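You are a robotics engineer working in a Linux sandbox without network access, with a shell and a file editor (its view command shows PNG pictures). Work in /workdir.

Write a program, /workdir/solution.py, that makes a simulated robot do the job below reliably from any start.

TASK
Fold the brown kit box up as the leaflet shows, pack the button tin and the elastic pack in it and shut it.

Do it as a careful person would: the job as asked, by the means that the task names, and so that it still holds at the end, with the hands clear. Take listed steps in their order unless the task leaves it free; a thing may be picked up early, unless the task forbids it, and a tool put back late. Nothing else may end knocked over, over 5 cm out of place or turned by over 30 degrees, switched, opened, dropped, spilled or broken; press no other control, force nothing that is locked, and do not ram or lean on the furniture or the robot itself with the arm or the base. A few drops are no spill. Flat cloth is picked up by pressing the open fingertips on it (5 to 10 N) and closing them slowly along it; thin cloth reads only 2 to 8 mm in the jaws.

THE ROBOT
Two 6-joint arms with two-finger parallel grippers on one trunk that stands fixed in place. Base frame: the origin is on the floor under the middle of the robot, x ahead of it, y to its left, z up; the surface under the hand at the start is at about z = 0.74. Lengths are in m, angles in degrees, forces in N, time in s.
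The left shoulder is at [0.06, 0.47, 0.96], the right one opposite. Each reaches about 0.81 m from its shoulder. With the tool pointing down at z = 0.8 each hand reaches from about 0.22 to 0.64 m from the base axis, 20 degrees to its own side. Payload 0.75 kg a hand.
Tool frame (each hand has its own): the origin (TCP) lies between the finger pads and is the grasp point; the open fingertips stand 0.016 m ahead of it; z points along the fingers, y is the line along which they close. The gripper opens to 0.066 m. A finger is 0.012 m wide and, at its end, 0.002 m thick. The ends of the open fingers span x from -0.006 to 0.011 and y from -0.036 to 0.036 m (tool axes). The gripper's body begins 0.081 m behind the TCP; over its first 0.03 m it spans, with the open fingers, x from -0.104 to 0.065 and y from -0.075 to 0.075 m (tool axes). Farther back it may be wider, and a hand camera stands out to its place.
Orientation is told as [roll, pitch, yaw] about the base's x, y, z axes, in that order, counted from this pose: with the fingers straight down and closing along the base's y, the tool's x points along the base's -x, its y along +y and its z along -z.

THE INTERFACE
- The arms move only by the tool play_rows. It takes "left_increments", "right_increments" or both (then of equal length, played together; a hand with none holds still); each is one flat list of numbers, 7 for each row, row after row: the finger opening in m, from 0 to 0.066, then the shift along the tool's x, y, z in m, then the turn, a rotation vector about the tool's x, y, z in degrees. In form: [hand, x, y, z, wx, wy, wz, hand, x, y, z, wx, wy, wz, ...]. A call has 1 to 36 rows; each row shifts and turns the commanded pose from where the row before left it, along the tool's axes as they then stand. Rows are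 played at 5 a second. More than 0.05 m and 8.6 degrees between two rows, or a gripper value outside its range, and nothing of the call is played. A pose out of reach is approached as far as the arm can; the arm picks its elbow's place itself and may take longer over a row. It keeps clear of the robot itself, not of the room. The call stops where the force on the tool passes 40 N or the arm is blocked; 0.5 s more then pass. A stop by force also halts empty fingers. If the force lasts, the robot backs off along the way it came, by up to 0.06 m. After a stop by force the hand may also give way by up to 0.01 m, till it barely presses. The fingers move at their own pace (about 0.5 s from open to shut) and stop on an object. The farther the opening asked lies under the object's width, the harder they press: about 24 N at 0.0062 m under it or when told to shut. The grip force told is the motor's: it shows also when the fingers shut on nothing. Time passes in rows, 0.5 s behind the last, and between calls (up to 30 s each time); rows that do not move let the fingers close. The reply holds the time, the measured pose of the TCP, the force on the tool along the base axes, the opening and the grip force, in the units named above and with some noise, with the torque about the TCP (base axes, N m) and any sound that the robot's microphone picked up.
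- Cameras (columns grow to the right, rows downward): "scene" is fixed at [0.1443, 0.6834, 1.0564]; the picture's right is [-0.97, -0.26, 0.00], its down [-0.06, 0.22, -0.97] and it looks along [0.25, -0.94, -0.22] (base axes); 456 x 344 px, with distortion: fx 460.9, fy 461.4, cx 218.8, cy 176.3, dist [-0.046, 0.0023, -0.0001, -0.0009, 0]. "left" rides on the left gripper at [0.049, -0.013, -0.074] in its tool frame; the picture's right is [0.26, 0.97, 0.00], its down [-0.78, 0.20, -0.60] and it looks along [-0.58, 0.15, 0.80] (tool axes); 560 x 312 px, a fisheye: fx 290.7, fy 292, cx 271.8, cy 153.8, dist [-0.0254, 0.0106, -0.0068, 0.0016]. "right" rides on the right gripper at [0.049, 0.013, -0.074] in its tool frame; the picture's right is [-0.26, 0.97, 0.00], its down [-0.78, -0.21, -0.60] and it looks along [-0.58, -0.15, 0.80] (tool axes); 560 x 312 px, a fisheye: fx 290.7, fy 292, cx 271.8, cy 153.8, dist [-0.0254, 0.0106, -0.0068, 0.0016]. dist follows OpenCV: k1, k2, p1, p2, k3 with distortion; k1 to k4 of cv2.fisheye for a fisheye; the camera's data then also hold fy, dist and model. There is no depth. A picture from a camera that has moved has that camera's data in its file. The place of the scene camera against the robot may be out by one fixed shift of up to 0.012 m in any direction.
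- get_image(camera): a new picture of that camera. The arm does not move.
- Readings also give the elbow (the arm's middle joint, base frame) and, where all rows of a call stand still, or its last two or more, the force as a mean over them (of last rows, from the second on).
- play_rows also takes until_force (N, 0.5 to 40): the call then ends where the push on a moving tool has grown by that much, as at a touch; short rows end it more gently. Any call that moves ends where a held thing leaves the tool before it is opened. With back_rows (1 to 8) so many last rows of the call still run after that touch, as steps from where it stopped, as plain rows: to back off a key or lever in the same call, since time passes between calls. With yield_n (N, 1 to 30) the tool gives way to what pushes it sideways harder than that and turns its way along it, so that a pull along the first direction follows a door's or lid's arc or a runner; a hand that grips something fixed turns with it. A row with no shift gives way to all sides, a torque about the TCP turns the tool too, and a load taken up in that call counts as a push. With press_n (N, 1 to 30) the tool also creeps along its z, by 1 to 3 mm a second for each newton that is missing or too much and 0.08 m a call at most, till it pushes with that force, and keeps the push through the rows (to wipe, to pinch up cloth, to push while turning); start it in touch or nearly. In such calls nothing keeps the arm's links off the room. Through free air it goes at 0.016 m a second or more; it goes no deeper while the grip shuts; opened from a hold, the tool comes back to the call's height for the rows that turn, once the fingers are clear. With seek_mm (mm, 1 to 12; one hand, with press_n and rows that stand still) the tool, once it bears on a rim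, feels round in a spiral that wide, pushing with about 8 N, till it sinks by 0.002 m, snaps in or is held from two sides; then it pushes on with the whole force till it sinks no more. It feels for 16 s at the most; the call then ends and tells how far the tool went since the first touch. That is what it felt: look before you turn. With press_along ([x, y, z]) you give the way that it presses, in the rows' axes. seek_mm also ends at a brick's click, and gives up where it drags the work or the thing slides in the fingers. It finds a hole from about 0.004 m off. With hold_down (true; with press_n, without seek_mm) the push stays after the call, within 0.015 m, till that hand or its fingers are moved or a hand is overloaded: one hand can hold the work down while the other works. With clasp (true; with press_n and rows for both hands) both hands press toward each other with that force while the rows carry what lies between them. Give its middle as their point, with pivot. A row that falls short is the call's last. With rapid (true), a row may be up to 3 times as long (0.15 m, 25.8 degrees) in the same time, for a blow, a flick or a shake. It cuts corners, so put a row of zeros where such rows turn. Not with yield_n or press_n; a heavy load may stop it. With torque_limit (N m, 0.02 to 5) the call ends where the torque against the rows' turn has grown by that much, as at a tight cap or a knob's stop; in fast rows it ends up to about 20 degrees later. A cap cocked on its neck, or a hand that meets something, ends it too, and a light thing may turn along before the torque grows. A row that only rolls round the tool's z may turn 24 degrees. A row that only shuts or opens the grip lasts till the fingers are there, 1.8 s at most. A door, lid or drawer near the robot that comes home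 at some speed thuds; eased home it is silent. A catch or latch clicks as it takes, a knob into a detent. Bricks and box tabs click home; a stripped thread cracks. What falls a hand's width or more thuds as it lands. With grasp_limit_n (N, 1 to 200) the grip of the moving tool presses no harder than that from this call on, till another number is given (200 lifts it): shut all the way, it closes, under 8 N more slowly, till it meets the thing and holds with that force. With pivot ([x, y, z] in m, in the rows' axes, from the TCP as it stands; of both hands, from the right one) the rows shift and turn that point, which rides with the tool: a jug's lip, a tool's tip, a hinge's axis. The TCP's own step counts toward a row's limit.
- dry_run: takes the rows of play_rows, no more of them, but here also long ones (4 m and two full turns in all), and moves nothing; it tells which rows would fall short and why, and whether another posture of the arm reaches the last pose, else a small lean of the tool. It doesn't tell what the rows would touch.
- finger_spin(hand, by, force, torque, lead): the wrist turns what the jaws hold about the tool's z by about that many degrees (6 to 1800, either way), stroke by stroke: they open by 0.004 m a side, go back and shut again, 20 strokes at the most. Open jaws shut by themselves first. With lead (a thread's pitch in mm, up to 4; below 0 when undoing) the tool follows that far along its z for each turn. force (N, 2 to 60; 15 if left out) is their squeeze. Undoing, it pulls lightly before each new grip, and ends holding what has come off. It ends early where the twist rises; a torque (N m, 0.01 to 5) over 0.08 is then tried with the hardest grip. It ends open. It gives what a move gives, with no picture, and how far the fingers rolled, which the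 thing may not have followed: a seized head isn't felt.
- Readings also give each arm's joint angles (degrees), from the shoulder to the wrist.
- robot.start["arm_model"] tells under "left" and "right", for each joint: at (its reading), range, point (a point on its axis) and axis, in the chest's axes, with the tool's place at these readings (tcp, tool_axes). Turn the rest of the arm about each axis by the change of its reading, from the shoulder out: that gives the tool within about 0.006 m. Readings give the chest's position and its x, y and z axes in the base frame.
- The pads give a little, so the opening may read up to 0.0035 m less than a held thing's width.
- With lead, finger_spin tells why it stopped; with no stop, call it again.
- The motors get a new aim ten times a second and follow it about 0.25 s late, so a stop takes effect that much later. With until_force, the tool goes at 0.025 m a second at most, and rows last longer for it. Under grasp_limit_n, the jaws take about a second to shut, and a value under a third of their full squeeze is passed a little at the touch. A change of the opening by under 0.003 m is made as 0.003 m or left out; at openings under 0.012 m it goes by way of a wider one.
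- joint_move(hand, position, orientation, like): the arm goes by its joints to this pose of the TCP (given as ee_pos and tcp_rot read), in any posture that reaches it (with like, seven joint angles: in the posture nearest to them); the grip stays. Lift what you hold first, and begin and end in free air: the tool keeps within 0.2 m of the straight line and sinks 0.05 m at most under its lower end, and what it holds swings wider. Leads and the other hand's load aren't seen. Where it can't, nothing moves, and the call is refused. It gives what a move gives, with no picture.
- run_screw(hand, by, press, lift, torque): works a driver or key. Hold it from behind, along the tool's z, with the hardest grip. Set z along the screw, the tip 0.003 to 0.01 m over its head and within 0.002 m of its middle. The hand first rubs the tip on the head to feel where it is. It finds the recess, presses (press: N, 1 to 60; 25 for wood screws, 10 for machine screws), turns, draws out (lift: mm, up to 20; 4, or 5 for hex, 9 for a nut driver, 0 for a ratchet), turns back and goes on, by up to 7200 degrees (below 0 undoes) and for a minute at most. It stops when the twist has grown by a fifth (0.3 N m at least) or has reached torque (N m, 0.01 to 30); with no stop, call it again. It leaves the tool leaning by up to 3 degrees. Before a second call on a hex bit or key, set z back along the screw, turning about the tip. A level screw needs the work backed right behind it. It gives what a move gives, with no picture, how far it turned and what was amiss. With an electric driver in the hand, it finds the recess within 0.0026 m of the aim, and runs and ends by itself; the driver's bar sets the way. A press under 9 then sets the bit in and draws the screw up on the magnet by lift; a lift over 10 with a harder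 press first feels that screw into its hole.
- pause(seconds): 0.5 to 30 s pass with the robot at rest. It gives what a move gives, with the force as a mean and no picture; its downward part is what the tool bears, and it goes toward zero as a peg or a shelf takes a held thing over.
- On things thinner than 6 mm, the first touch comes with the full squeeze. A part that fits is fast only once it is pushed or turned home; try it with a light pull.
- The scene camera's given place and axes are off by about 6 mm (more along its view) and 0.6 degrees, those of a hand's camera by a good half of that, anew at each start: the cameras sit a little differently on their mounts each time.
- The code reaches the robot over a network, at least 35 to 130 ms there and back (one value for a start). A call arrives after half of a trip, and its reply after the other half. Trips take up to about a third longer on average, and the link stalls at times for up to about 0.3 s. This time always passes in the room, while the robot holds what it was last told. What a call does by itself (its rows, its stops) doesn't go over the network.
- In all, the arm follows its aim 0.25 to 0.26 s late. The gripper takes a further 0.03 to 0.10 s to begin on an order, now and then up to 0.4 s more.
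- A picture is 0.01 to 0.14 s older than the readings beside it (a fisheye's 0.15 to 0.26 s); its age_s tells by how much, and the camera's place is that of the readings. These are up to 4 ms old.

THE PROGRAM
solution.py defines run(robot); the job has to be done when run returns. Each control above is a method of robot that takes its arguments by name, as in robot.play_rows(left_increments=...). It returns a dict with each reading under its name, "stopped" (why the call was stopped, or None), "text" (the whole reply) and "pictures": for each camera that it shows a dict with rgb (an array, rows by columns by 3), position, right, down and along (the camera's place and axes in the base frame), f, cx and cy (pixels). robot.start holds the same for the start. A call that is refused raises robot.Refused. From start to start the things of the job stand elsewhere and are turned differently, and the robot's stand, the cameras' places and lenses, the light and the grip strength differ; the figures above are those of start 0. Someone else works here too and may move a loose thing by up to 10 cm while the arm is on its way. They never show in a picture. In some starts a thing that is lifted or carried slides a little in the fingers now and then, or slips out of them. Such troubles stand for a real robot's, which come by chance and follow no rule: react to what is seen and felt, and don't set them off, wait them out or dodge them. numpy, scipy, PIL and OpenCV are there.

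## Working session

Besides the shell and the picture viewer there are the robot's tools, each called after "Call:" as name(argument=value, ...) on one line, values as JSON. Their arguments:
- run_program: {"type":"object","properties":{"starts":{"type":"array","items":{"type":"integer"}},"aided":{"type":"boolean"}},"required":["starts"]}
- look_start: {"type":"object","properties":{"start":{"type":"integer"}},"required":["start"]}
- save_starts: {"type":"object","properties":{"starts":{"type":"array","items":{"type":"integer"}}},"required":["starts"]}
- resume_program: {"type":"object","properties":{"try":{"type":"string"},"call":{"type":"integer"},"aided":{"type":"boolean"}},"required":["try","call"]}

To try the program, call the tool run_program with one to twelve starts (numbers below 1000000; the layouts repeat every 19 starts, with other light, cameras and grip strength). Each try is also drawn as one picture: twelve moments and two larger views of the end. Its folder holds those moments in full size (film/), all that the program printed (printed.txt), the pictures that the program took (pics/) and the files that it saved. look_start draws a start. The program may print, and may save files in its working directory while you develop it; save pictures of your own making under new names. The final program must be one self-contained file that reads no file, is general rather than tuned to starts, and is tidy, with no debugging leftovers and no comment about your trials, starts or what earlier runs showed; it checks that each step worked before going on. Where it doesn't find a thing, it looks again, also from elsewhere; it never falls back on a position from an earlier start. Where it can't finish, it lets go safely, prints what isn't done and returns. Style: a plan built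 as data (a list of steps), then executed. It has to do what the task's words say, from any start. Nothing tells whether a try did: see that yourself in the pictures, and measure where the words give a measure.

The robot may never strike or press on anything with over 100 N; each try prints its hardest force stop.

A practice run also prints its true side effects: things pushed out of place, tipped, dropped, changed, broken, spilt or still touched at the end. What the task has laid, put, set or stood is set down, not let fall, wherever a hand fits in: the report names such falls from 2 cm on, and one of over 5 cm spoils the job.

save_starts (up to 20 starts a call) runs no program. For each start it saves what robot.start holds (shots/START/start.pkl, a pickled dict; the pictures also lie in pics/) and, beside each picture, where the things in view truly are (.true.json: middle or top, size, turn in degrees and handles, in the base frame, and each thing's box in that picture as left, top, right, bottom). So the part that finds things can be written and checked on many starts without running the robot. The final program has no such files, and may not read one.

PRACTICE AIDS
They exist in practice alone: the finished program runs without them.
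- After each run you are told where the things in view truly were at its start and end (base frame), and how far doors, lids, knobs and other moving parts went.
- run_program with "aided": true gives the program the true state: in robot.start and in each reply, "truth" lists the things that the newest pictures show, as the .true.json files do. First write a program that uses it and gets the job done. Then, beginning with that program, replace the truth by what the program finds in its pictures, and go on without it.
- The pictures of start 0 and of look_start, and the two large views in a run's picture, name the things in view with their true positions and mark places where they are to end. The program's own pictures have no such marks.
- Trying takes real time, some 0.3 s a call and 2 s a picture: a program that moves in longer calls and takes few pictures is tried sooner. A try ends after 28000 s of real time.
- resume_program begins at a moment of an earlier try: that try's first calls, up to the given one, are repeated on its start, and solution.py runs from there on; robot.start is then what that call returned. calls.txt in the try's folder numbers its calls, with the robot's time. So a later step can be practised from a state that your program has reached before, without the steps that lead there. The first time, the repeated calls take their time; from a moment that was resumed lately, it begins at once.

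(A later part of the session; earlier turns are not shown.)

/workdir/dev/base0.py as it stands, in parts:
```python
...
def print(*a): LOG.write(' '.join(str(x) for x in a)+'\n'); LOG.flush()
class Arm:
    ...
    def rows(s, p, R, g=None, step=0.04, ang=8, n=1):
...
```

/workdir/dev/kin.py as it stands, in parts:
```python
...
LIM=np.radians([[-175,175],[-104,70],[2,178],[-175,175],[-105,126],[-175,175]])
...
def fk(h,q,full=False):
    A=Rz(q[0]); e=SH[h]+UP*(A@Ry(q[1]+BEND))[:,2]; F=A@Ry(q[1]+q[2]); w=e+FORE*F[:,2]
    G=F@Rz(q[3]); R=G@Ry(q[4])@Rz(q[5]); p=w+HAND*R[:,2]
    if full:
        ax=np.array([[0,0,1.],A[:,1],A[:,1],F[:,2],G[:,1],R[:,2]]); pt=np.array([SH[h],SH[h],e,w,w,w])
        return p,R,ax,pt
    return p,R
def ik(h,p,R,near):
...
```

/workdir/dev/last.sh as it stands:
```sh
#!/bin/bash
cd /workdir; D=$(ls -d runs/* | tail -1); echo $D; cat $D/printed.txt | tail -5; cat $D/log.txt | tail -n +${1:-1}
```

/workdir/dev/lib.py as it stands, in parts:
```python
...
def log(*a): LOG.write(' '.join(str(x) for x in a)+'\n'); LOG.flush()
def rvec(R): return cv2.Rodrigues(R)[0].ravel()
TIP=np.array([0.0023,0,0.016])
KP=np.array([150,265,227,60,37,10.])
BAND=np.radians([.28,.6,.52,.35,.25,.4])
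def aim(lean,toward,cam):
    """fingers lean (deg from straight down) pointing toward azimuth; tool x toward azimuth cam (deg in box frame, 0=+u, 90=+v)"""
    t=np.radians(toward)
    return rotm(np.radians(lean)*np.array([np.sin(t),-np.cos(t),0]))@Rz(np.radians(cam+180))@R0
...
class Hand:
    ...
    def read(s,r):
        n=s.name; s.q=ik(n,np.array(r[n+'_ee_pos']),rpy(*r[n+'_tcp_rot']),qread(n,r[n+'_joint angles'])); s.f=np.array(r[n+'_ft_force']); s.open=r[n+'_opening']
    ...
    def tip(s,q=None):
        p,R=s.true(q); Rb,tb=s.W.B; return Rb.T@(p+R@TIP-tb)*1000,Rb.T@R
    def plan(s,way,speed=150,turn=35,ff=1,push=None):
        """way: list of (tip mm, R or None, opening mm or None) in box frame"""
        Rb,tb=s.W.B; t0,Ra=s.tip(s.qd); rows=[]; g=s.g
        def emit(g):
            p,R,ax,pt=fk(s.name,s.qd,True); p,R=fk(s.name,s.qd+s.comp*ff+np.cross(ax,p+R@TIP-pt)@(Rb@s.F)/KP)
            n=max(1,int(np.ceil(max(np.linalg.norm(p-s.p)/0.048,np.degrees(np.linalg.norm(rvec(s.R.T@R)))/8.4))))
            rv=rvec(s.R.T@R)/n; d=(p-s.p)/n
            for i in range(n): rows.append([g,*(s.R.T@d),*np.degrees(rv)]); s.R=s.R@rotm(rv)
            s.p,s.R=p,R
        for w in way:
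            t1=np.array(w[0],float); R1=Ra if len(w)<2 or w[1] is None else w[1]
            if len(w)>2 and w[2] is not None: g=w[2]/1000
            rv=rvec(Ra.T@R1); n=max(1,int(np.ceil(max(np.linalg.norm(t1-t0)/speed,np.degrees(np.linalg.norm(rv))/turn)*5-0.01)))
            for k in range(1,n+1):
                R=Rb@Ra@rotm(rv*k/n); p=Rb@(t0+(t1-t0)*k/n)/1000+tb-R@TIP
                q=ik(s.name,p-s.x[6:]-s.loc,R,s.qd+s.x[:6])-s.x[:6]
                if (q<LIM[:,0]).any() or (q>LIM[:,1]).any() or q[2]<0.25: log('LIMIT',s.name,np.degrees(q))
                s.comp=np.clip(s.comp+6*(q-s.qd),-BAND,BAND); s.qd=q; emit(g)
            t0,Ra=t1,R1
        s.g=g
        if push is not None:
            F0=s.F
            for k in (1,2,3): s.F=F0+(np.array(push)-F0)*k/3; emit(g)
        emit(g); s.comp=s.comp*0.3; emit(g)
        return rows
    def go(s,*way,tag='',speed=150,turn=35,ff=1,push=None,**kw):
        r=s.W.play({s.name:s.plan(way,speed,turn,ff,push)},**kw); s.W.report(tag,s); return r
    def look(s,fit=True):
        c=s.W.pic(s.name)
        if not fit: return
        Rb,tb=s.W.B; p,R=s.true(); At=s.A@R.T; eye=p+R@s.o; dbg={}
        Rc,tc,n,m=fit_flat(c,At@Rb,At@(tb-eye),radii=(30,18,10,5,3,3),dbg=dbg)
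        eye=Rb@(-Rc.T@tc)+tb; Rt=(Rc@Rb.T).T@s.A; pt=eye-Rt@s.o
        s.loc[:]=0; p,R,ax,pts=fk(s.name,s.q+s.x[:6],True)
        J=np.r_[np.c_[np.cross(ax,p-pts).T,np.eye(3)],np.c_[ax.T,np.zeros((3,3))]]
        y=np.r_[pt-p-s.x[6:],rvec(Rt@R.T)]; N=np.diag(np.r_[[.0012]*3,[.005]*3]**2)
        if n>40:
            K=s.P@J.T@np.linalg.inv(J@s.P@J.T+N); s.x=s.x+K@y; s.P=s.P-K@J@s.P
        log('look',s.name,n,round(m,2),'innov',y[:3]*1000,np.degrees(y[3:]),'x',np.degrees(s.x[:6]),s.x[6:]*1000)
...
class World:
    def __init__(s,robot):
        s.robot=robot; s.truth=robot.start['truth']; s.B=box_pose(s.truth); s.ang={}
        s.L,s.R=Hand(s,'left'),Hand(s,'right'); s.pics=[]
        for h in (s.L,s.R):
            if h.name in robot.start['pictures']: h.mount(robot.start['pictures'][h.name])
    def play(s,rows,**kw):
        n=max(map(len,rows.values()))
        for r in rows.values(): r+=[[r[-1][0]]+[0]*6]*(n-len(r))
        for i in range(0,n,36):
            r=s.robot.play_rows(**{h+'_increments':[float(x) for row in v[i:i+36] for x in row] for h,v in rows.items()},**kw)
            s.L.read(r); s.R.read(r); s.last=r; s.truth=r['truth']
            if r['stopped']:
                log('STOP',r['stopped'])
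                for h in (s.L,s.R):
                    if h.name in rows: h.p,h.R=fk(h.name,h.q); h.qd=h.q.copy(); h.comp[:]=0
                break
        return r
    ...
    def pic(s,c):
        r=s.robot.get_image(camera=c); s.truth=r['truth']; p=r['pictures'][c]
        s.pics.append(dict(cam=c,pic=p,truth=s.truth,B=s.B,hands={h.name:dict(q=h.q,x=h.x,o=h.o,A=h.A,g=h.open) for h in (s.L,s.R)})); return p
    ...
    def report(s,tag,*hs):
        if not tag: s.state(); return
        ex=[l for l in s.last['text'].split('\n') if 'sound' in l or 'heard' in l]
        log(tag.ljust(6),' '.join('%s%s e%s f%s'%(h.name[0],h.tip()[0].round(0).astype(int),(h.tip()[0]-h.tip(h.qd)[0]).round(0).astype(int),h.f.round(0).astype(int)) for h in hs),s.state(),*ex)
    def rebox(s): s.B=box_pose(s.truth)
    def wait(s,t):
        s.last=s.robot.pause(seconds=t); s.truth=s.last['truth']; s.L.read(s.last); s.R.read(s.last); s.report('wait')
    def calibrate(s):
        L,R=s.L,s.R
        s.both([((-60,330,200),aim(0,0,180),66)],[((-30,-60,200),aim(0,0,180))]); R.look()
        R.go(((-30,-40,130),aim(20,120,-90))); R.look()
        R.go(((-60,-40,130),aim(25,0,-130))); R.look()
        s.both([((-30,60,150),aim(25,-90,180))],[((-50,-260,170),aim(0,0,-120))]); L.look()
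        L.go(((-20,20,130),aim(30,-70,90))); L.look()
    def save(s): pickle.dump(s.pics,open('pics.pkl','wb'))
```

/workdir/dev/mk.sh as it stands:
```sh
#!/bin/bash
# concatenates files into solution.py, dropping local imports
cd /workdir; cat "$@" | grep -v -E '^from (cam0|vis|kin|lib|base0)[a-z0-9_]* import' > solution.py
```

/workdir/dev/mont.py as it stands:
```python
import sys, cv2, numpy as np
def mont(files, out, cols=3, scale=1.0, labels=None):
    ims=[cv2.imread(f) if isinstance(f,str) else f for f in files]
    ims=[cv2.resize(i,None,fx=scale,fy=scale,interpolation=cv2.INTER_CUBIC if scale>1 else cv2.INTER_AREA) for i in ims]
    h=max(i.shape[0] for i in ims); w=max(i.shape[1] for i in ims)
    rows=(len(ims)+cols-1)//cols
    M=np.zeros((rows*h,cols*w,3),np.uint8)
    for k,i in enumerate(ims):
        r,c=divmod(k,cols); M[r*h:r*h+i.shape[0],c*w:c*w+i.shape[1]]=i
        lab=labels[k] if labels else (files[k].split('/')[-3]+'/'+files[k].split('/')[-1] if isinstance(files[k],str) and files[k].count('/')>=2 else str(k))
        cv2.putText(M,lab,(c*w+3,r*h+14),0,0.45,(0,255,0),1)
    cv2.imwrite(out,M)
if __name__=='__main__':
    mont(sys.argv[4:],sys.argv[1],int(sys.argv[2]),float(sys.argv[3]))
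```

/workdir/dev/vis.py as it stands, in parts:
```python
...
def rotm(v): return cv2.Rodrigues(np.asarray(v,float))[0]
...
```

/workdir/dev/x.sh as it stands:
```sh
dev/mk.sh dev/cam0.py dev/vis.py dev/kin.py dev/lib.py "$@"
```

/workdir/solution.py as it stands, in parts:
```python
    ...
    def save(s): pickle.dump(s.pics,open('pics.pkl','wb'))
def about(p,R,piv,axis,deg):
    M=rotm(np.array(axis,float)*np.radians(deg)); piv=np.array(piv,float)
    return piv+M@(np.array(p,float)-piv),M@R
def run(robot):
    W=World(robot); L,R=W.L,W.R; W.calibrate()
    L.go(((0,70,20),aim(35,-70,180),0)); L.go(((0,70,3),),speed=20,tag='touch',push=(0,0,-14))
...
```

```bash
cd /workdir; dev/last.sh 6
```

```text
runs/011_start3
touch  l[ 2 68  3] e[ 2 -2  0] f[ 7 -6 13] box 1 -1 z0 y0 t0 
over   r[-127  -99    9] e[-5  1  1] f[-4 -3  0] box 0 0 z0 y0 t0 
down   r[-127  -98    1] e[-5  2  3] f[-7 -7  6] box 0 0 z0 y0 t0 
pinch  r[-123  -97    1] e[-1  3  3] f[-3 -4  3] box -1 -0 z0 y0 t0 
wait    box -1 -0 z0 y0 t0 
open 0.0 6.5
a5     r[-125  -96    3] e[-3  4  1] f[-4 -4  2] box -1 -0 z0 y0 t0 
open 0.0
a10    r[-125  -96    6] e[-3  4  2] f[-5 -3  1] box -1 -0 z0 y0 t0 
open 0.0
a20    r[-124  -97    9] e[-3  3  0] f[-4 -3  0] box -1 -0 z0 y0 t0 
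open 0.0
a30    r[-122  -97   13] e[-3  3  0] f[-5 -3  1] box -1 -0 z0 y0 t0 
open 0.0
a45    r[-117  -96   20] e[-2  4  2] f[-10  -6   3] box -1 1 z0 y0 t0 
open 0.0
rel    r[-117  -96   20] e[-1  4  2] f[-3 -2  2] box -1 1 z0 y0 t0 
away   r[-96 -99  39] e[-2  1  0] f[-9 -5  2] box -1 1 z0 y0 t0 
wait    box -1 1 z0 y0 t0 
```

```bash
cd /workdir; ls runs/011_start3/pics/*.png | tail -7; python3 dev/mont.py v/a.png 2 1.4 $(ls runs/011_start3/pics/*.png | tail -6 | head -4)
```

```text
runs/011_start3/pics/012_left.png
runs/011_start3/pics/019_right.png
runs/011_start3/pics/021_right.png
runs/011_start3/pics/022_scene.png
runs/011_start3/pics/032_right.png
runs/011_start3/pics/033_scene.png
runs/011_start3/pics/038_scene.png
```

View /workdir/v/a.png

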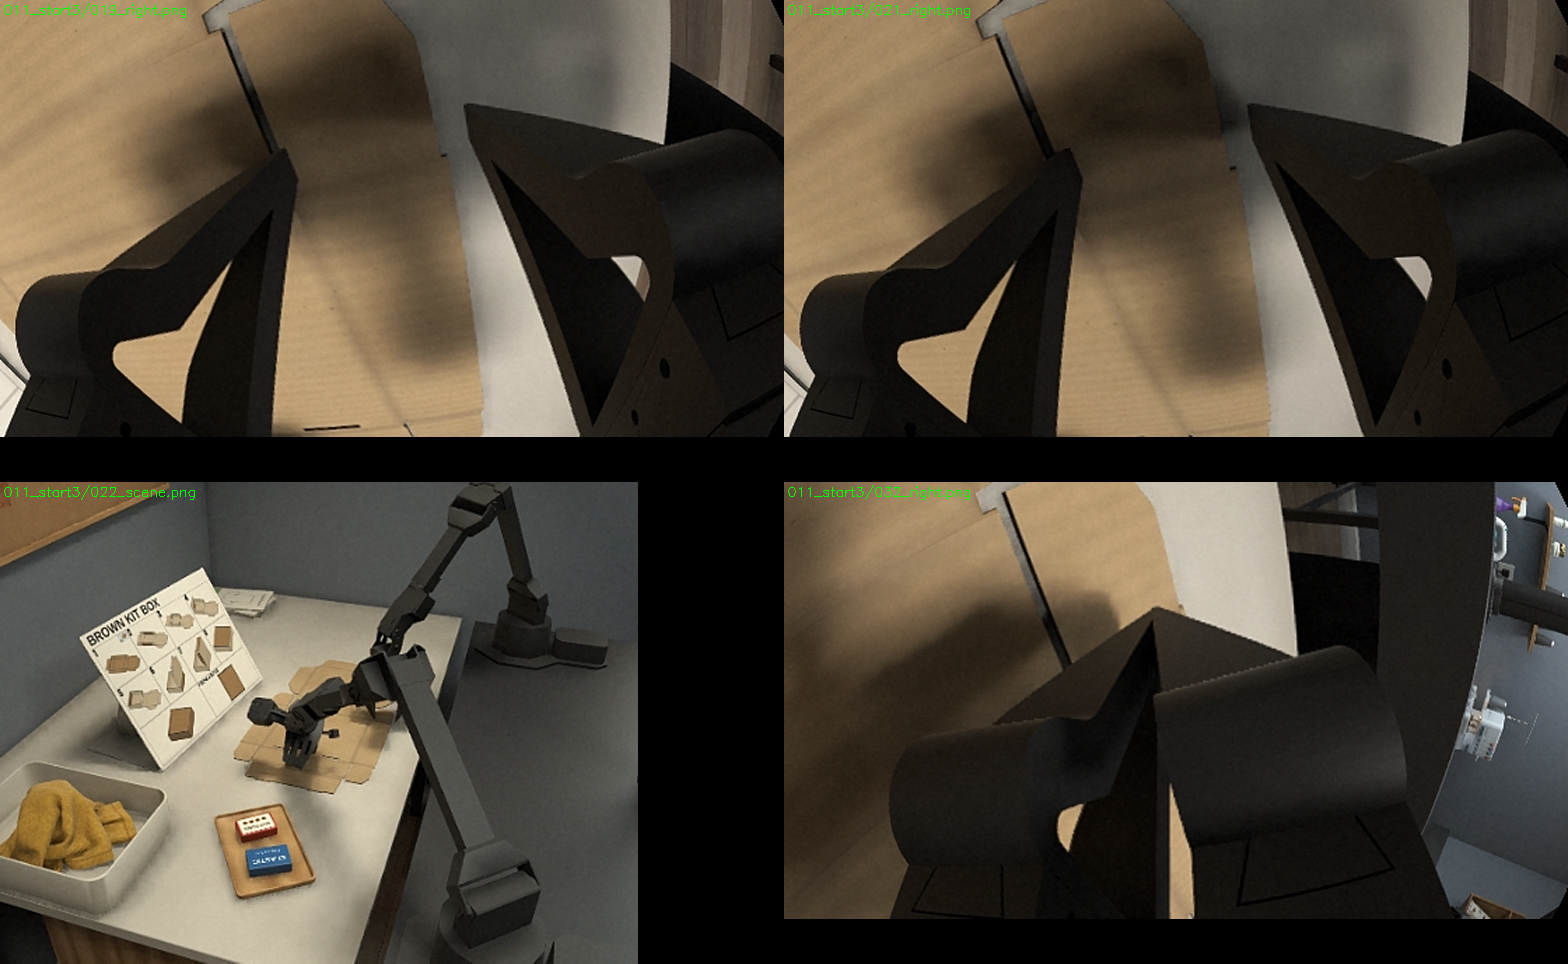

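```bash
cd /workdir; cat dev/e_lag.py; for d in 006_start1 007_start12; do echo $d; ls runs/$d; head -60 runs/$d/log.txt | cut -c1-170; done
```

```text
def run(robot):
    a=Arm(robot,'right'); out=[]
    def rec(tag,r): 
        out.append((tag,a.p.copy(),a.R.copy(),{k:v for k,v in r.items() if k.startswith('right') or k=='clock'}))
        print(tag,r['clock'],((np.array(r['right_ee_pos'])-a.p)*1000).round(1),r['right_tcp_rot'],r['right_ft_force'],r['right_joint angles'])
    for i in range(2): rec('start',robot.pause(seconds=0.5))
    rec('zero',a.go(a.p,n=2))
    for p in ([0.38,-0.1,0.82],[0.38,-0.05,0.82],[0.38,-0.1,0.82],[0.43,-0.1,0.82]):
        rec('move',a.go(p,rpy(0,0,0)))
        for s in (0.5,0.5,1,3): rec('pause',robot.pause(seconds=s))
        rec('zero',a.go(a.p,n=2))
    for d in ([-2,0,0],[0,2,0],[0,0,2],[0,0,-2]):
        for i in range(6): rec('step%s'%d,a.go(a.p+np.array(d)/1000))
    pickle.dump(out,open('lag.pkl','wb'))
006_start1
calls.txt
film
film.png
lag.pkl
log.txt
pics
printed.txt
solution.py
start 1.0 [-0.2  0.1  0. ] [-0.9, 0.8, 0.4] [-0.8, -2.8, -1.5] [55.0, 30.4, 0.0, 63.7, 0.1, 87.2, 54.5]
start 2.1 [-0.2  0.1  0. ] [-0.9, 0.8, 0.4] [-1.4, -2.3, -0.9] [55.0, 30.4, 0.0, 63.7, 0.1, 87.2, 54.5]
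right cmd [ 0.3458 -0.0622  0.9678] [-1.   0.7  0.4] got [ 0.3456 -0.0621  0.9679] [-0.9  0.8  0.4] f [-1.4 -2.5 -0.5] None t 3.1
zero 3.1 [-0.2  0.1  0.1] [-0.9, 0.8, 0.4] [-1.4, -2.5, -0.5] [54.9, 30.4, 0.0, 63.7, 0.1, 87.2, 54.5]
right cmd [ 0.38 -0.1   0.82] [0. 0. 0.] got [ 0.3794 -0.0954  0.8271] [ 0.5 -0.3  0. ] f [-0.8  0.8  2.5] None t 4.5
move 4.5 [-0.6  4.6  7.1] [0.5, -0.3, 0.0] [-0.8, 0.8, 2.5] [49.5, 36.2, 0.0, 81.6, 0.1, 61.7, 49.5]
pause 5.5 [-0.6  4.8  6.1] [0.5, -0.3, 0.0] [0.1, 0.7, 3.1] [49.5, 36.3, 0.0, 81.7, 0.1, 61.5, 49.4]
pause 6.5 [-0.6  4.7  5.9] [0.5, -0.3, 0.0] [0.1, 1.2, 3.1] [49.5, 36.3, 0.0, 81.7, 0.1, 61.5, 49.4]
pause 8.1 [-0.7  4.5  5.6] [0.4, -0.3, 0.0] [-0.1, 0.1, 3.7] [49.5, 36.3, 0.0, 81.7, 0.1, 61.5, 49.4]
pause 11.6 [-0.9  4.   4.9] [0.3, -0.2, 0.0] [-0.7, 0.2, 2.7] [49.5, 36.4, 0.0, 81.8, 0.1, 61.4, 49.4]
right cmd [ 0.38 -0.1   0.82] [0. 0. 0.] got [ 0.3791 -0.0961  0.8248] [ 0.3 -0.2  0. ] f [-0.6 -0.4  1.8] None t 12.6
zero 12.6 [-0.9  3.9  4.8] [0.3, -0.2, 0.0] [-0.6, -0.4, 1.8] [49.5, 36.4, 0.0, 81.8, 0.1, 61.4, 49.4]
right cmd [ 0.38 -0.05  0.82] [0. 0. 0.] got [ 0.3779 -0.05    0.8239] [0.  0.  0.5] f [-6.5 -9.5  1.8] None t 13.5
move 13.5 [-2.1  0.   3.9] [0.0, 0.0, 0.5] [-6.5, -9.5, 1.8] [52.9, 43.4, 0.0, 68.9, 0.1, 67.8, 52.3]
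pause 14.5 [-1.7  0.5  3.7] [-0.1, 0.0, 0.5] [-8.3, -9.4, 1.6] [52.9, 43.5, 0.0, 68.6, 0.0, 68.0, 52.3]
pause 15.6 [-1.8  0.4  3.9] [0.0, 0.0, 0.5] [-5.9, -9.1, 0.4] [52.9, 43.5, 0.0, 68.6, 0.0, 68.0, 52.3]
pause 17.1 [-1.7  0.5  3.9] [0.0, 0.0, 0.5] [-6.4, -8.5, 0.5] [52.9, 43.6, 0.0, 68.5, 0.0, 68.0, 52.3]
pause 20.6 [-1.6  0.7  3.7] [0.0, 0.0, 0.5] [-4.3, -5.9, 1.7] [52.9, 43.6, 0.0, 68.5, 0.0, 68.0, 52.3]
right cmd [ 0.38 -0.05  0.82] [0. 0. 0.] got [ 0.3784 -0.0493  0.8237] [0.  0.  0.5] f [-4.2 -5.4  1.7] None t 21.6
zero 21.6 [-1.6  0.7  3.7] [0.0, 0.0, 0.5] [-4.2, -5.4, 1.7] [52.9, 43.6, 0.0, 68.5, 0.0, 68.0, 52.3]
right cmd [ 0.38 -0.1   0.82] [0. 0. 0.] got [ 0.3786 -0.1015  0.8144] [-0.4  0.6 -0.2] f [ 7.9  9.  -4. ] None t 22.6
move 22.6 [-1.4 -1.5 -5.6] [-0.4, 0.6, -0.2] [7.9, 9.0, -4.0] [49.1, 37.3, 0.0, 82.4, 0.3, 61.1, 49.1]
pause 23.6 [-2.1 -2.2 -5.8] [-0.4, 0.7, -0.2] [7.8, 8.8, -4.0] [49.1, 37.2, 0.0, 82.7, 0.3, 61.0, 49.1]
pause 24.6 [-2.2 -2.2 -5.7] [-0.4, 0.7, -0.2] [7.5, 9.0, -3.8] [49.1, 37.1, 0.0, 82.7, 0.3, 61.0, 49.1]
pause 26.2 [-2.2 -2.3 -5.5] [-0.4, 0.7, -0.2] [5.8, 7.8, -3.1] [49.1, 37.1, 0.0, 82.7, 0.3, 60.9, 49.1]
pause 29.7 [-2.5 -2.3 -5.4] [-0.4, 0.7, -0.2] [5.5, 6.8, -2.7] [49.1, 37.0, 0.0, 82.8, 0.3, 60.9, 49.1]
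right cmd [ 0.38 -0.1   0.82] [0. 0. 0.] got [ 0.3775 -0.1024  0.8147] [-0.4  0.7 -0.2] f [ 6.   6.3 -3.7] None t 30.6
zero 30.6 [-2.5 -2.4 -5.3] [-0.4, 0.7, -0.2] [6.0, 6.3, -3.7] [49.1, 37.0, 0.0, 82.8, 0.3, 60.9, 49.1]
right cmd [ 0.43 -0.1   0.82] [0. 0. 0.] got [ 0.4266 -0.1012  0.8218] [ 0.2  0.2 -0.3] f [-7.9 -7.5  0.7] None t 31.6
move 31.6 [-3.4 -1.2  1.8] [0.2, 0.2, -0.3] [-7.9, -7.5, 0.7] [45.1, 42.1, 0.0, 71.6, 0.4, 66.3, 45.1]
pause 32.6 [-3.3 -0.7  2.6] [0.2, 0.2, -0.2] [-8.4, -8.6, 0.7] [45.1, 42.2, 0.0, 71.3, 0.4, 66.5, 45.1]
pause 33.7 [-3.2 -0.6  2.7] [0.2, 0.2, -0.2] [-8.2, -7.8, 1.9] [45.1, 42.2, 0.0, 71.3, 0.4, 66.5, 45.1]
pause 35.2 [-3.1 -0.5  2.7] [0.2, 0.2, -0.2] [-7.9, -7.0, 0.9] [45.1, 42.2, 0.0, 71.3, 0.4, 66.5, 45.1]
pause 38.7 [-2.8 -0.2  2.7] [0.3, 0.2, -0.2] [-5.5, -5.9, 0.5] [45.0, 42.3, 0.0, 71.2, 0.4, 66.5, 45.0]
right cmd [ 0.43 -0.1   0.82] [0. 0. 0.] got [ 0.4273 -0.1003  0.8226] [ 0.3  0.2 -0.2] f [-6.4 -5.3  1.1] None t 39.7
zero 39.7 [-2.7 -0.3  2.6] [0.3, 0.2, -0.2] [-6.4, -5.3, 1.1] [45.0, 42.3, 0.0, 71.2, 0.4, 66.5, 45.0]
right cmd [ 0.428 -0.1    0.82 ] [0. 0. 0.] got [ 0.4273 -0.1003  0.8226] [ 0.3  0.2 -0.2] f [-1.7 -1.1  1.1] None t 40.4
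step[-2, 0, 0] 40.4 [-0.7 -0.3  2.6] [0.3, 0.2, -0.2] [-1.7, -1.1, 1.1] [45.0, 42.3, 0.0, 71.1, 0.4, 66.5, 45.0]
right cmd [ 0.426 -0.1    0.82 ] [0. 0. 0.] got [ 0.4275 -0.1     0.8223] [ 0.4  0.1 -0.2] f [3.6 2.5 1.4] None t 41.2
step[-2, 0, 0] 41.2 [1.5 0.  2.3] [0.4, 0.1, -0.2] [3.6, 2.5, 1.4] [45.0, 42.3, 0.0, 71.2, 0.4, 66.3, 45.0]
right cmd [ 0.424 -0.1    0.82 ] [0. 0. 0.] got [ 0.4261 -0.0994  0.8217] [ 0.3  0.2 -0. ] f [4.1 4.3 1.7] None t 41.9
step[-2, 0, 0] 41.9 [2.1 0.6 1.7] [0.3, 0.2, 0.0] [4.1, 4.3, 1.7] [45.2, 42.3, 0.0, 71.4, 0.4, 66.3, 45.0]
right cmd [ 0.422 -0.1    0.82 ] [0. 0. 0.] got [ 0.4241 -0.1008  0.8189] [0.1 0.4 0. ] f [ 6.7  5.8 -0.7] None t 42.7
step[-2, 0, 0] 42.7 [ 2.1 -0.8 -1.1] [0.1, 0.4, 0.0] [6.7, 5.8, -0.7] [45.2, 42.3, 0.0, 71.9, 0.4, 66.0, 45.0]
right cmd [ 0.42 -0.1   0.82] [0. 0. 0.] got [ 0.4217 -0.1016  0.8161] [-0.1  0.6  0.1] f [ 7.8  7.7 -1.4] None t 43.4
step[-2, 0, 0] 43.4 [ 1.7 -1.6 -3.9] [-0.1, 0.6, 0.1] [7.8, 7.7, -1.4] [45.4, 42.3, 0.0, 72.6, 0.4, 65.6, 45.1]
right cmd [ 0.418 -0.1    0.82 ] [0. 0. 0.] got [ 0.4179 -0.1015  0.8129] [-0.3  0.8  0.1] f [ 9.5  8.8 -3.7] None t 44.2
step[-2, 0, 0] 44.2 [-0.1 -1.5 -7.1] [-0.3, 0.8, 0.1] [9.5, 8.8, -3.7] [45.7, 42.3, 0.0, 73.3, 0.4, 65.2, 45.4]
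right cmd [ 0.418 -0.098  0.82 ] [0. 0. 0.] got [ 0.4166 -0.1002  0.8127] [-0.3  0.8  0.1] f [ 1.8  1.  -3.6] None t 44.9
step[0, 2, 0] 44.9 [-1.4 -2.2 -7.3] [-0.3, 0.8, 0.1] [1.8, 1.0, -3.6] [45.9, 42.3, 0.0, 73.3, 0.4, 65.3, 45.6]
right cmd [ 0.418 -0.096  0.82 ] [0. 0. 0.] got [ 0.4166 -0.1003  0.8136] [-0.4  0.9  0.1] f [-2.2 -3.2 -2. ] None t 45.7
step[0, 2, 0] 45.7 [-1.4 -4.3 -6.4] [-0.4, 0.9, 0.1] [-2.2, -3.2, -2.0] [45.9, 42.3, 0.0, 73.2, 0.4, 65.5, 45.6]
right cmd [ 0.418 -0.094  0.82 ] [0. 0. 0.] got [ 0.4177 -0.0967  0.8176] [0.  0.5 0.1] f [-4.6 -7.  -1. ] None t 46.4
step[0, 2, 0] 46.4 [-0.3 -2.7 -2.4] [0.0, 0.5, 0.1] [-4.6, -7.0, -1.0] [46.1, 42.2, 0.0, 72.3, 0.4, 65.9, 45.8]
right cmd [ 0.418 -0.092  0.82 ] [0. 0. 0.] got [ 0.4177 -0.0947  0.8192] [0.1 0.4 0. ] f [-6.6 -7.3 -0.7] None t 47.2
step[0, 2, 0] 47.2 [-0.3 -2.7 -0.8] [0.1, 0.4, 0.0] [-6.6, -7.3, -0.7] [46.2, 42.3, 0.0, 72.0, 0.4, 66.0, 46.0]
right cmd [ 0.418 -0.09   0.82 ] [0. 0. 0.] got [ 0.4184 -0.0927  0.8218] [0.2 0.3 0. ] f [-7.8 -9.4  0.9] None t 47.9
step[0, 2, 0] 47.9 [ 0.4 -2.7  1.8] [0.2, 0.3, 0.0] [-7.8, -9.4, 0.9] [46.3, 42.3, 0.0, 71.4, 0.4, 66.4, 46.1]
right cmd [ 0.418 -0.088  0.82 ] [0. 0. 0.] got [ 0.4181 -0.0896  0.8219] [0.3 0.3 0. ] f [-7.7 -8.7  1.4] None t 48.7
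step[0, 2, 0] 48.7 [ 0.1 -1.6  1.9] [0.3, 0.3, 0.0] [-7.7, -8.7, 1.4] [46.6, 42.6, 0.0, 70.7, 0.4, 66.7, 46.3]
007_start12
calls.txt
film
film.png
log.txt
pics
pics.pkl
printed.txt
solution.py
       l[-59 329 198] e[ 1 -1 -2] f[-6  3 -2] r[-30 -62 199] e[ 0 -2 -1] f[-2 -2  0] box 0 0 z0 y0 t0 
look right 135 0.15 innov [ 0.6  1.2 -3.2] [ 0.2 -0.2  0.4] x [ 0.1  0.2  0.1  0.  -0.6 -0.4] [-0.  -0.2 -0.3]
       r[-32 -39 129] e[-2  1 -1] f[0 1 1] box 0 0 z0 y0 t0 
look right 102 0.07 innov [-0.3 -5.7  1.7] [ 0.7 -0.1 -0. ] x [-0.2  0.1  0.4  0.3 -1.  -0.7] [-1.1 -2.4  0.5]
       r[-60 -40 131] e[0 0 1] f[-2 -6  0] box 0 0 z0 y0 t0 
look right 135 0.15 innov [-2.2  1.3 -2.7] [-0.4 -0.9 -0.2] x [-0.2  0.4 -0.1  0.  -0.8 -0.6] [-3.2 -2.7  0. ]
       l[-32  56 149] e[-2 -4 -1] f[-5  5  0] r[ -53 -258  171] e[-3  2  1] f[1 2 0] box 0 0 z0 y0 t0 
look left 114 0.09 innov [-1.2  0.6  2.9] [-1.1  2.5  2.6] x [ 0.5 -0.1  0.1 -2.2  0.3 -1.8] [-0.2  1.3  0.2]
       l[-22  22 121] e[-2  2 -9] f[ 4 -4  0] box 0 0 z0 y0 t0 
look left 136 0.13 innov [3.1 2.2 0.1] [ 0.1 -0.2  0.3] x [ 0.8 -0.2  0.3 -2.2  0.2 -1.6] [-0.5  0.4  0.5]
       l[10 61 17] e[ 0  1 -3] f[-2  2  1] box 0 0 z0 y0 t0 
hold   l[18 57  6] e[ 8 -3 16] f[ 1  2 12] box 7 -5 z0 y-1 t0 
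       r[-155  -26   64] e[ 5 -6  4] f[ -1 -10   2] box 7 -5 z0 y-1 t0 
       r[-154  -24   53] e[ 2 -4 43] f[0 0 8] box 7 -5 z0 y-1 t0 
down   r[-154  -24   53] e[ 0 -4 54] f[-1 -1  8] box 7 -5 z0 y-1 t0 
in     r[-154  -23   53] e[-10  -3  54] f[-4 -2  6] box 7 -5 z0 y-1 t0 
8      r[-147  -29   53] e[-5 -9 48] f[-2  2  2] box 7 -5 z0 y-1 t0 
16     r[-138  -34   55] e[  2 -14  43] f[-2 -3 -3] box 7 -5 z0 y-1 t0 
25     r[-135  -34   60] e[  2 -14  42] f[-1 -3 -4] box 7 -5 z0 y-1 t0 
35     r[-132  -34   64] e[  1 -14  40] f[ 0  1 -3] box 7 -5 z0 y-1 t0 
50     r[-122  -35   73] e[  1 -15  42] f[-1 -1 -3] box 7 -5 z0 y-1 t0 
70     r[-108  -34   81] e[  2 -14  44] f[-2 -5 -1] box 7 -5 z0 y-1 t0 
90     r[-93 -32  82] e[  4 -12  45] f[ 0 -2  0] box 7 -5 z0 y-1 t0 
90     r[-94 -33  82] e[  4 -13  45] f[1 1 0] box 7 -5 z0 y-1 t0 
back   r[-126  -36   79] e[  4 -16  44] f[-2 -7  0] box 7 -5 z0 y-1 t0 
wait    box 7 -5 z0 y-1 t0 
110    r[-84 -30  82] e[  2 -10  47] f[-1 -1  0] box 7 -5 z0 y-1 t0 
back   r[-128  -33   78] e[  2 -13  43] f[ 2  6 -2] box 7 -5 z0 y-1 t0 
wait    box 7 -5 z0 y-1 t0 
130    r[-74 -30  75] e[  2 -10  46] f[1 3 0] box 7 -5 z0 y-1 t0 
back   r[-127  -35   77] e[  3 -15  42] f[-1 -4 -3] box 7 -5 z0 y-1 t0 
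wait    box 7 -5 z0 y-1 t0 
150    r[-66 -31  66] e[  2 -11  46] f[-1 -2  0] box 7 -5 z0 y-1 t0 
back   r[-128  -32   76] e[  2 -12  41] f[ 2  8 -4] box 7 -5 z0 y-1 t0 
wait    box 7 -6 z0 y-1 t0 
```

```bash
cd /workdir; python3 - <<'EOF'
s=open('dev/lib.py').read()
a=s.index('    def plan(s,way'); b=s.index('    def look(s')
new='''    def plan(s,way,speed=150,turn=35,ff=1,push=None):
        """way: list of (tip mm, R or None, opening mm or None) in box frame"""
        Rb,tb=s.W.B; t0,Ra=s.tip(s.qd); rows=[]; g=s.g; s.qe=s.q.copy()
        def emit(g):
            s.comp=np.clip(8*(s.qd-s.qe),-BAND,BAND)*ff; s.qe=np.clip(s.qe,s.qd+s.comp-BAND,s.qd+s.comp+BAND)
            s.comp=np.where(np.abs(s.qd-s.qe)<1e-4,s.comp,s.comp)
            p,R,ax,pt=fk(s.name,s.qd,True); s.qc=s.qd+s.comp+np.cross(ax,p+R@TIP-pt)@(Rb@s.F)/KP; p,R=fk(s.name,s.qc)
            n=max(1,int(np.ceil(max(np.linalg.norm(p-s.p)/0.048,np.degrees(np.linalg.norm(rvec(s.R.T@R)))/8.4))))
            rv=rvec(s.R.T@R)/n; d=(p-s.p)/n
            for i in range(n): rows.append([g,*(s.R.T@d),*np.degrees(rv)]); s.R=s.R@rotm(rv)
            s.p,s.R=p,R
        for i,w in enumerate(way):
            t1=np.array(w[0],float); R1=Ra if len(w)<2 or w[1] is None else w[1]
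            if len(w)>2 and w[2] is not None: g=w[2]/1000
            rv=rvec(Ra.T@R1); T=max(np.linalg.norm(t1-t0)/speed,np.degrees(np.linalg.norm(rv))/turn); n=max(1,int(np.ceil(T*5-0.01)))
            ks=list(np.arange(1,n+1)/n)
            if i==len(way)-1 and max(np.linalg.norm(t1-t0)/n/6,np.degrees(np.linalg.norm(rv))/n/2)>1: ks=ks[:-1]+[1-.45/n,1-.17/n,1-.05/n,1]
            for k in ks:
                R=Rb@Ra@rotm(rv*k); p=Rb@(t0+(t1-t0)*k)/1000+tb-R@TIP
                q=ik(s.name,p-s.x[6:]-s.loc,R,s.qd+s.x[:6])-s.x[:6]
                if (q<LIM[:,0]).any() or (q>LIM[:,1]).any() or q[2]<0.25: log('LIMIT',s.name,np.degrees(q))
                s.qd=q; emit(g)
            t0,Ra=t1,R1
        s.g=g
        if push is not None:
            F0=s.F
            for k in (1,2,3): s.F=F0+(np.array(push)-F0)*k/3; emit(g)
        return rows
    def go(s,*way,tag='',speed=150,turn=35,ff=1,push=None,tol=None,**kw):
        r=s.W.play({s.name:s.plan(way,speed,turn,ff,push)},**kw)
        for i in range(4 if tol else 0):
            e=s.tip()[0]-s.tip(s.qd)[0]
            if np.linalg.norm(e)<tol: break
            log('  settle',e,np.degrees(s.q-s.qd)*10); r=s.W.play({s.name:s.plan(way[-1:],speed,turn,ff)},**kw)
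        s.W.report(tag,s); return r
'''
s=s[:a]+new+s[b:]
s=s.replace("            s.comp=np.where(np.abs(s.qd-s.qe)<1e-4,s.comp,s.comp)\n","")
s=s.replace("s.L.read(r); s.R.read(r); s.last=r;","q0={h.name:h.q for h in (s.L,s.R)}; s.L.read(r); s.R.read(r); s.last=r; s.lag+=[dict(h=h.name,q0=q0[h.name],q=h.q,qc=h.qc,qd=h.qd,F=h.F,f=h.f,m=r[h.name+'_moment'],n=n) for h in (s.L,s.R) if h.name in rows and i+36>=n];")
s=s.replace("s.pics=[]","s.pics=[]; s.lag=[]")
s=s.replace("def save(s): pickle.dump(s.pics,open('pics.pkl','wb'))","def save(s): pickle.dump(s.pics,open('pics.pkl','wb')); pickle.dump(s.lag,open('lag.pkl','wb'))")
s+='''
def about(p,R,piv,axis,deg):
    M=rotm(np.array(axis,float)*np.radians(deg)); piv=np.array(piv,float)
    return piv+M@(np.array(p,float)-piv),M@R
'''
open('dev/lib.py','w').write(s)
EOF
cat > dev/e2.py <<'EOF'
def run(robot):
    W=World(robot); L,R=W.L,W.R; W.calibrate()
    L.go(((0,70,20),aim(35,-70,180),0),tol=.7,tag='L'); L.go(((0,70,3),),speed=20,tag='touch',push=(0,0,-14))
    W.rebox(); A=aim(0,0,-90)
    R.go(((-121.7,-100,40),A,47),tol=.7,tag='R'); R.go(((-121.7,-100,6),),speed=40,tag='over',tol=.7); W.pic('right')
    R.go(((-121.7,-100,-2),),speed=20,tag='down'); W.pic('right')
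    R.go(((-121.7,-100,-2),A,0),tag='pinch',grasp_limit_n=12); W.wait(0.5); log('open',R.open,W.last['right_gripper_force'])
    if R.open>0.03:
      p0=(-121.7,-100,0)
      for a in (5,10,20,30,45):
        R.go(about(p0,A,(-96.5,0,1.5),(0,1,0),a),tag='a%d'%a,turn=15); log('open',R.open)
      W.pic('right'); W.pic('scene')
      p,Rr=about(p0,A,(-96.5,0,1.5),(0,1,0),45)
      R.go((p,Rr,52),tag='rel'); R.go((p-Rr[:,2]*30,),tag='away'); W.wait(3);W.pic('scene')
    W.save()
EOF
dev/x.sh dev/e2.py
```

```text
(no output)
```

Call:
run_program(starts=[3], aided=true)

```text
start 3: the program ran to its end; ended at 42 s after 31 calls; force stops 0; side effects: kit box is still touched; kit box right back ear is still touched; picture: runs/012_start3/film.png
truly, at the start (base frame, m): brown kit box middle [0.449, -0.103, 0.741], turned -180.0 degrees; button tin middle [0.456, 0.234, 0.755], turned 40.0 degrees; brown kit box inside top [0.449, -0.104, 0.743], turned -180.0 degrees; elastic pack middle [0.407, 0.302, 0.755], turned 31.0 degrees; brown kit box right side middle [0.328, -0.103, 0.741], turned to 0.0 degrees (shut 90.0, open 0.0); brown kit box right front ear middle [0.328, 0.01, 0.741], turned to -0.0 degrees (shut 90.0, open 0.0); notions tray middle [0.432, 0.268, 0.746], turned 36.0 degrees; brown kit box inner wall middle [0.449, 0.064, 0.741], turned to -0.0 degrees (shut 90.0, open 0.0); brown kit box wall top middle [0.449, 0.036, 0.741], turned to -0.0 degrees (shut 90.0, open 0.0); brown kit box right back ear middle [0.328, -0.214, 0.741], turned to 0.0 degrees (shut 90.0, open 0.0); brown kit box front wall middle [0.449, 0.009, 0.741], turned to -0.0 degrees (shut 90.0, open 0.0); brown kit box back wall middle [0.449,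 -0.214, 0.741], turned to -0.0 degrees (shut 90.0, open 0.0); brown kit box right lid wing middle [0.338, -0.323, 0.741], turned to 0.0 degrees (shut 90.0, open 0.0); brown kit box left front ear middle [0.57, 0.01, 0.741], turned to -0.0 degrees (shut 90.0, open 0.0); brown kit box left side middle [0.57, -0.103, 0.741], turned to 0.0 degrees (shut 90.0, open 0.0)
truly, at the end (base frame, m): brown kit box middle [0.449, -0.102, 0.741], turned -180.0 degrees; button tin middle [0.456, 0.234, 0.755], turned 40.0 degrees; brown kit box inside top [0.449, -0.104, 0.743], turned -180.0 degrees; elastic pack middle [0.407, 0.302, 0.755], turned 31.0 degrees; brown kit box right back ear middle [0.328, -0.213, 0.741], turned to -0.0 degrees (shut 90.0, open 0.0); brown kit box front wall middle [0.448, 0.009, 0.741], turned to 0.0 degrees (shut 90.0, open 0.0); brown kit box wall top middle [0.448, 0.037, 0.742], turned to -0.0 degrees (shut 90.0, open 0.0); brown kit box inner wall middle [0.448, 0.065, 0.742], turned to -0.0 degrees (shut 90.0, open 0.0); brown kit box right side middle [0.327, -0.102, 0.741], turned to -0.0 degrees (shut 90.0, open 0.0); brown kit box back wall middle [0.449, -0.213, 0.741], turned to 0.0 degrees (shut 90.0, open 0.0); brown kit box left front ear middle [0.569, 0.011, 0.742], turned to 0.0 degrees (shut 90.0, open 0.0); brown kit box right front ear middle [0.327, 0.01, 0.742], turned to 0.1 degrees (shut 90.0, open 0.0); brown kit box right lid wing middle [0.338, -0.323, 0.742], turned to 0.0 degrees (shut 90.0, open 0.0); brown kit box left side middle [0.57, -0.102, 0.741], turned to 0.0 degrees (shut 90.0, open 0.0); brown kit box lid middle [0.449, -0.319, 0.742], turned to -0.0 degrees (shut 90.0, open 0.0); brown kit box left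 back ear middle [0.57, -0.212, 0.742], turned to 0.0 degrees (shut 90.0, open 0.0)
truly, parts that move: brown kit box right side turns from 90 (shut) to 0 (open) degrees: 0 at the start, 0 to 0.1 on the way, -0 at the end; brown kit box right front ear turns from 90 (shut) to 0 (open) degrees: -0 at the start, -0 to 0.1 on the way, 0.1 at the end; brown kit box inner wall turns from 90 (shut) to 0 (open) degrees: -0 at the start, -0 to -0 on the way, -0 at the end; brown kit box wall top turns from 90 (shut) to 0 (open) degrees: -0 at the start, -0 to -0 on the way, -0 at the end; brown kit box right back ear turns from 90 (shut) to 0 (open) degrees: 0 at the start, 0 to 0 on the way, -0 at the end; brown kit box front wall turns from 90 (shut) to 0 (open) degrees: -0 at the start, -0 to -0 on the way, 0 at the end; brown kit box back wall turns from 90 (shut) to 0 (open) degrees: -0 at the start, -0 to -0 on the way, 0 at the end; brown kit box right lid wing turns from 90 (shut) to 0 (open) degrees: 0 at the start, 0 to 0 on the way, 0 at the end
```

```bash
cd /workdir; dev/last.sh 1;  python3 dev/mont.py v/a.png 2 1.2 $(ls $(ls -d runs/* | tail -1)/pics/*.png | tail -n +9 | head -4)
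```

```text
runs/012_start3
look right 131 0.12 innov [ 1.8 -2.6  0.5] [ 1.9  2.8 -1. ] x [-1.1  0.1 -0.1  3.1  0.9 -0.6] [ 4.6 -2.3  0.2]
look right 98 0.07 innov [-1.7 -4.5  0.3] [0.  0.4 0.9] x [-0.9  0.1 -0.2  3.1  1.2 -0.8] [ 5.  -5.   0.3]
look right 134 0.15 innov [-3.6  4.  -0.1] [ 0.5 -0.7  0.1] x [-0.6  0.4 -0.6  3.   1.  -0.4] [ 3.5 -7.   0.5]
look left 116 0.09 innov [-2.8 -5.8 -2.4] [ 0.8 -0.6  2.2] x [-0.6  0.1  0.1  1.7 -0.9 -2.9] [-2.9 -3.5  0.1]
look left 145 0.17 innov [1.9 2.1 0.3] [-0.3 -0.6  0.5] x [-0.5  0.1  0.1  1.8 -1.2 -2.9] [-4.2 -3.1 -0.1]
  settle [-1.4 -1.5 -2.1] [-1.4  4.  -4.4  0.3  3.1 -5.1]
  settle [-2.5  0.2 -3.9] [-1.3  3.8 -1.6  2.4  4.2 -2.9]
  settle [-3.1  0.4 -4.3] [-1.4  4.  -2.2  4.4  6.5 -2.4]
  settle [-2.9  0.4 -4.2] [-1.5  3.8 -2.2  5.3  6.  -4.2]
L      l[-3 70 16] e[-3  0 -4] f[ 1 -2 -3] box 0 0 z0 y0 t0 
touch  l[-1 69  4] e[-1 -1  1] f[ 7 -8 11] box 0 0 z0 y0 t0 
  settle [-1.   2.2  0.1] [ 1.1  0.2 -0.8  5.8 -0.8 -5.7]
  settle [-3.1 -0.8 -1.9] [ 0.3  0.4  4.4  5.7 -2.  -5.3]
  settle [-1.1  1.2  0.2] [ 0.1  0.5 -1.5  5.8  2.5 -3.8]
  settle [-0.8  1.4 -0.8] [ 0.1  0.3  1.5  5.5 -4.6 -1.4]
R      r[-122  -98   41] e[0 2 1] f[-2 -2 -2] box 0 1 z0 y0 t0 
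  settle [-2.7  0.8 -0.8] [ 1.9  0.9  0.6  5.4  1.4 -2.2]
  settle [-0.6  2.  -0.3] [ 0.9  0.5 -0.1  5.1 -3.1 -0.9]
  settle [-1.5  0.7 -0.2] [ 0.1 -0.   0.5  6.5  0.2 -2.9]
  settle [0.5 2.5 0.5] [-0.3  0.2 -2.   6.5 -1.7 -4.2]
over   r[-123  -98    6] e[-2  2  0] f[ 4  3 -2] box 0 1 z0 y0 t0 
down   r[-123  -98    1] e[-2  2  3] f[-5 -4 14] box 0 1 z0 y0 t0 
pinch  r[-122  -98    1] e[0 2 3] f[-2 -2 11] box 0 1 z0 y0 t0 
wait    box 0 1 z0 y0 t0 
open 0.0112 3.3
```

```bash
cd /workdir; cat > dev/t_lag.py <<'EOF'
import sys,pickle,numpy as np
sys.path.insert(0,'dev')
from kin import *
np.set_printoptions(precision=2, suppress=True, linewidth=200)
D=pickle.load(open(sys.argv[1]+'/lag.pkl','rb'))
KP=np.array([150,265,227,60,37,10.])
for h in ('left','right'):
  for d in D:
    if d['h']!=h: continue
    p,R,ax,pt=fk(h,d['q'],True); tau=-(np.cross(ax,p-pt)@d['f']+ax@np.array(d['m']))
    print(h[0],'c-q',np.degrees(d['qc']-d['q']),'tau/kp',np.degrees(tau/KP),'dq',np.degrees(d['q']-d['q0']).round(1))
EOF
python3 dev/t_lag.py runs/012_start3
```

```text
l c-q [ 0.28  0.23  0.64  0.22 -0.55 -0.02] tau/kp [ 0.16  0.24  0.2   0.14 -0.06  0.29] dq [ 13.9   5.7  10.6  -0.5 -17.2  14.2]
l c-q [-0.43 -0.37  0.81 -0.19 -0.8   0.06] tau/kp [ 0.05  0.13 -0.07 -0.08 -1.   -0.62] dq [-13.1  34.3 -43.9 -17.5  -8.7  -8.9]
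l c-q [-0.15 -0.42  1.05 -0.01 -0.96  0.21] tau/kp [-0.22  0.08 -0.14 -0.04 -0.93  0.64] dq [ -3.4   2.4   0.5   5.5 -12.2  89. ]
l c-q [ 0.28  0.2   0.86 -0.38 -0.56  0.11] tau/kp [ 0.1   0.52  0.46  0.09  0.71 -0.78] dq [  5.6   1.7  21.4 -18.7 -24.6 -66.4]
l c-q [ 0.41 -0.98  0.68 -0.44 -0.67  0.69] tau/kp [-0.02 -0.24  0.24  0.11  1.3   0.26] dq [ 0.  -0.   0.3  0.2  0.1  0.2]
l c-q [ 0.42 -1.    0.74 -0.79 -0.9   0.64] tau/kp [ 0.13 -0.38 -0.35 -0.16 -0.67 -0.39] dq [-0.   0.  -0.1  0.2  0.2  0. ]
l c-q [ 0.43 -0.98  0.74 -0.88 -0.85  0.82] tau/kp [-0.07 -0.33 -0.09 -0.11  0.2  -0.3 ] dq [-0.  -0.   0.   0.1 -0.  -0.2]
l c-q [ 0.43 -0.99  0.76 -0.9  -0.88  0.83] tau/kp [ 0.08 -0.3  -0.07 -0.08  0.15 -0.35] dq [ 0.  0. -0.  0.  0. -0.]
l c-q [0.03 1.72 1.89 0.38 0.88 0.46] tau/kp [-0.26  1.94  1.88  0.82  4.05  0.65] dq [ 0.1  1.9 -0.8 -2.1 -1.3  2. ]
r c-q [-0.14  0.41  0.22 -0.63 -0.13  0.07] tau/kp [ 0.05  0.19  0.32  0.05  0.86 -0.46] dq [-22.   -3.5  27.    0.8 -24.8 -21.9]
r c-q [-0.11  0.35 -0.39 -0.46  0.15 -0.23] tau/kp [-0.04  0.08 -0.19  0.01 -1.22 -0.54] dq [  -4.8    4.8    8.6   18.8  -14.  -103.8]
r c-q [ 0.35  0.33 -0.09 -0.83 -0.05  0.76] tau/kp [ 0.17 -0.04 -0.41 -0.17 -1.37  0.2 ] dq [ 20.4 -10.6  18.8 -50.5 -20.   87. ]
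r c-q [-0.14  0.3  -0.88 -1.26  0.21  0.34] tau/kp [-0.04 -0.21 -0.76 -0.27 -2.22 -0.82] dq [-36.3 -14.4   8.4  29.7  17.9 -64.4]
r c-q [ 0.17  0.58 -0.44 -0.58 -0.17  0.3 ] tau/kp [ 0.13 -0.09 -0.71  0.11 -2.53  0.18] dq [ 27.6  18.6   2.2  -0.9 -21.   -2.6]
r c-q [-0.31 -0.24  0.08 -0.92  0.45  0.93] tau/kp [-0.12 -0.1   0.18 -0.07  1.03  0.27] dq [-0.1  0.   0.5 -0.  -0.1  0. ]
r c-q [-0.29 -0.35 -0.37 -0.93 -0.    0.78] tau/kp [ 0.02 -0.32 -0.5   0.01 -1.03  0.27] dq [-0.   0.  -0.6  0.   0.5  0.1]
r c-q [-0.09 -0.41  0.37 -0.9   0.21  0.54] tau/kp [ 0.03 -0.1   0.25  0.02  1.25  0.15] dq [-0.  -0.   0.3 -0.  -0.7  0.2]
r c-q [-0.06 -0.29 -0.26 -0.93  0.01  0.61] tau/kp [-0.02 -0.27 -0.42 -0.09 -0.87 -0.07] dq [-0.  -0.  -0.4  0.   0.7 -0.1]
r c-q [-0.07  0.32  0.06 -0.54 -0.39  0.22] tau/kp [ 0.03 -0.07 -0.65  0.06 -2.08  0.21] dq [ 0.2  5.   0.7 -0.  -5.4 -0. ]
r c-q [-0.37 -0.65 -0.46 -0.86  0.06  0.49] tau/kp [-0.19 -0.48 -0.32 -0.04 -0.16  0.52] dq [-0.1 -0.  -0.1 -0.  -0.5  0.1]
r c-q [-0.29 -0.4   0.03 -1.    0.23  0.69] tau/kp [ 0.05 -0.29 -0.12 -0.06  0.23 -0.47] dq [-0.1 -0.1  0.1  0.1  0.3 -0.2]
r c-q [-0.04 -0.02 -0.22 -1.   -0.02  0.82] tau/kp [-0.04 -0.16 -0.5  -0.07 -1.6   0.07] dq [-0.   0.  -0.3 -0.  -0.2 -0.1]
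r c-q [-0.01 -0.21  0.7  -0.67 -0.05  0.6 ] tau/kp [0.12 0.02 0.43 0.1  1.61 0.04] dq [ 0.3  0.   0.  -0.3  0.5  0.2]
r c-q [-0.14  0.99 -0.   -0.61 -0.81  0.21] tau/kp [-0.02  0.82 -0.13  0.06 -2.38 -0.8 ] dq [-0.1  0.8  0.1  0.3 -0.9 -0. ]
r c-q [-0.39  1.02  0.58 -0.7  -0.38  0.32] tau/kp [ 0.03  0.75  0.21 -0.04 -0.89 -0.55] dq [-0.  -0.   0.  -0.3 -0.4  0.3]
```

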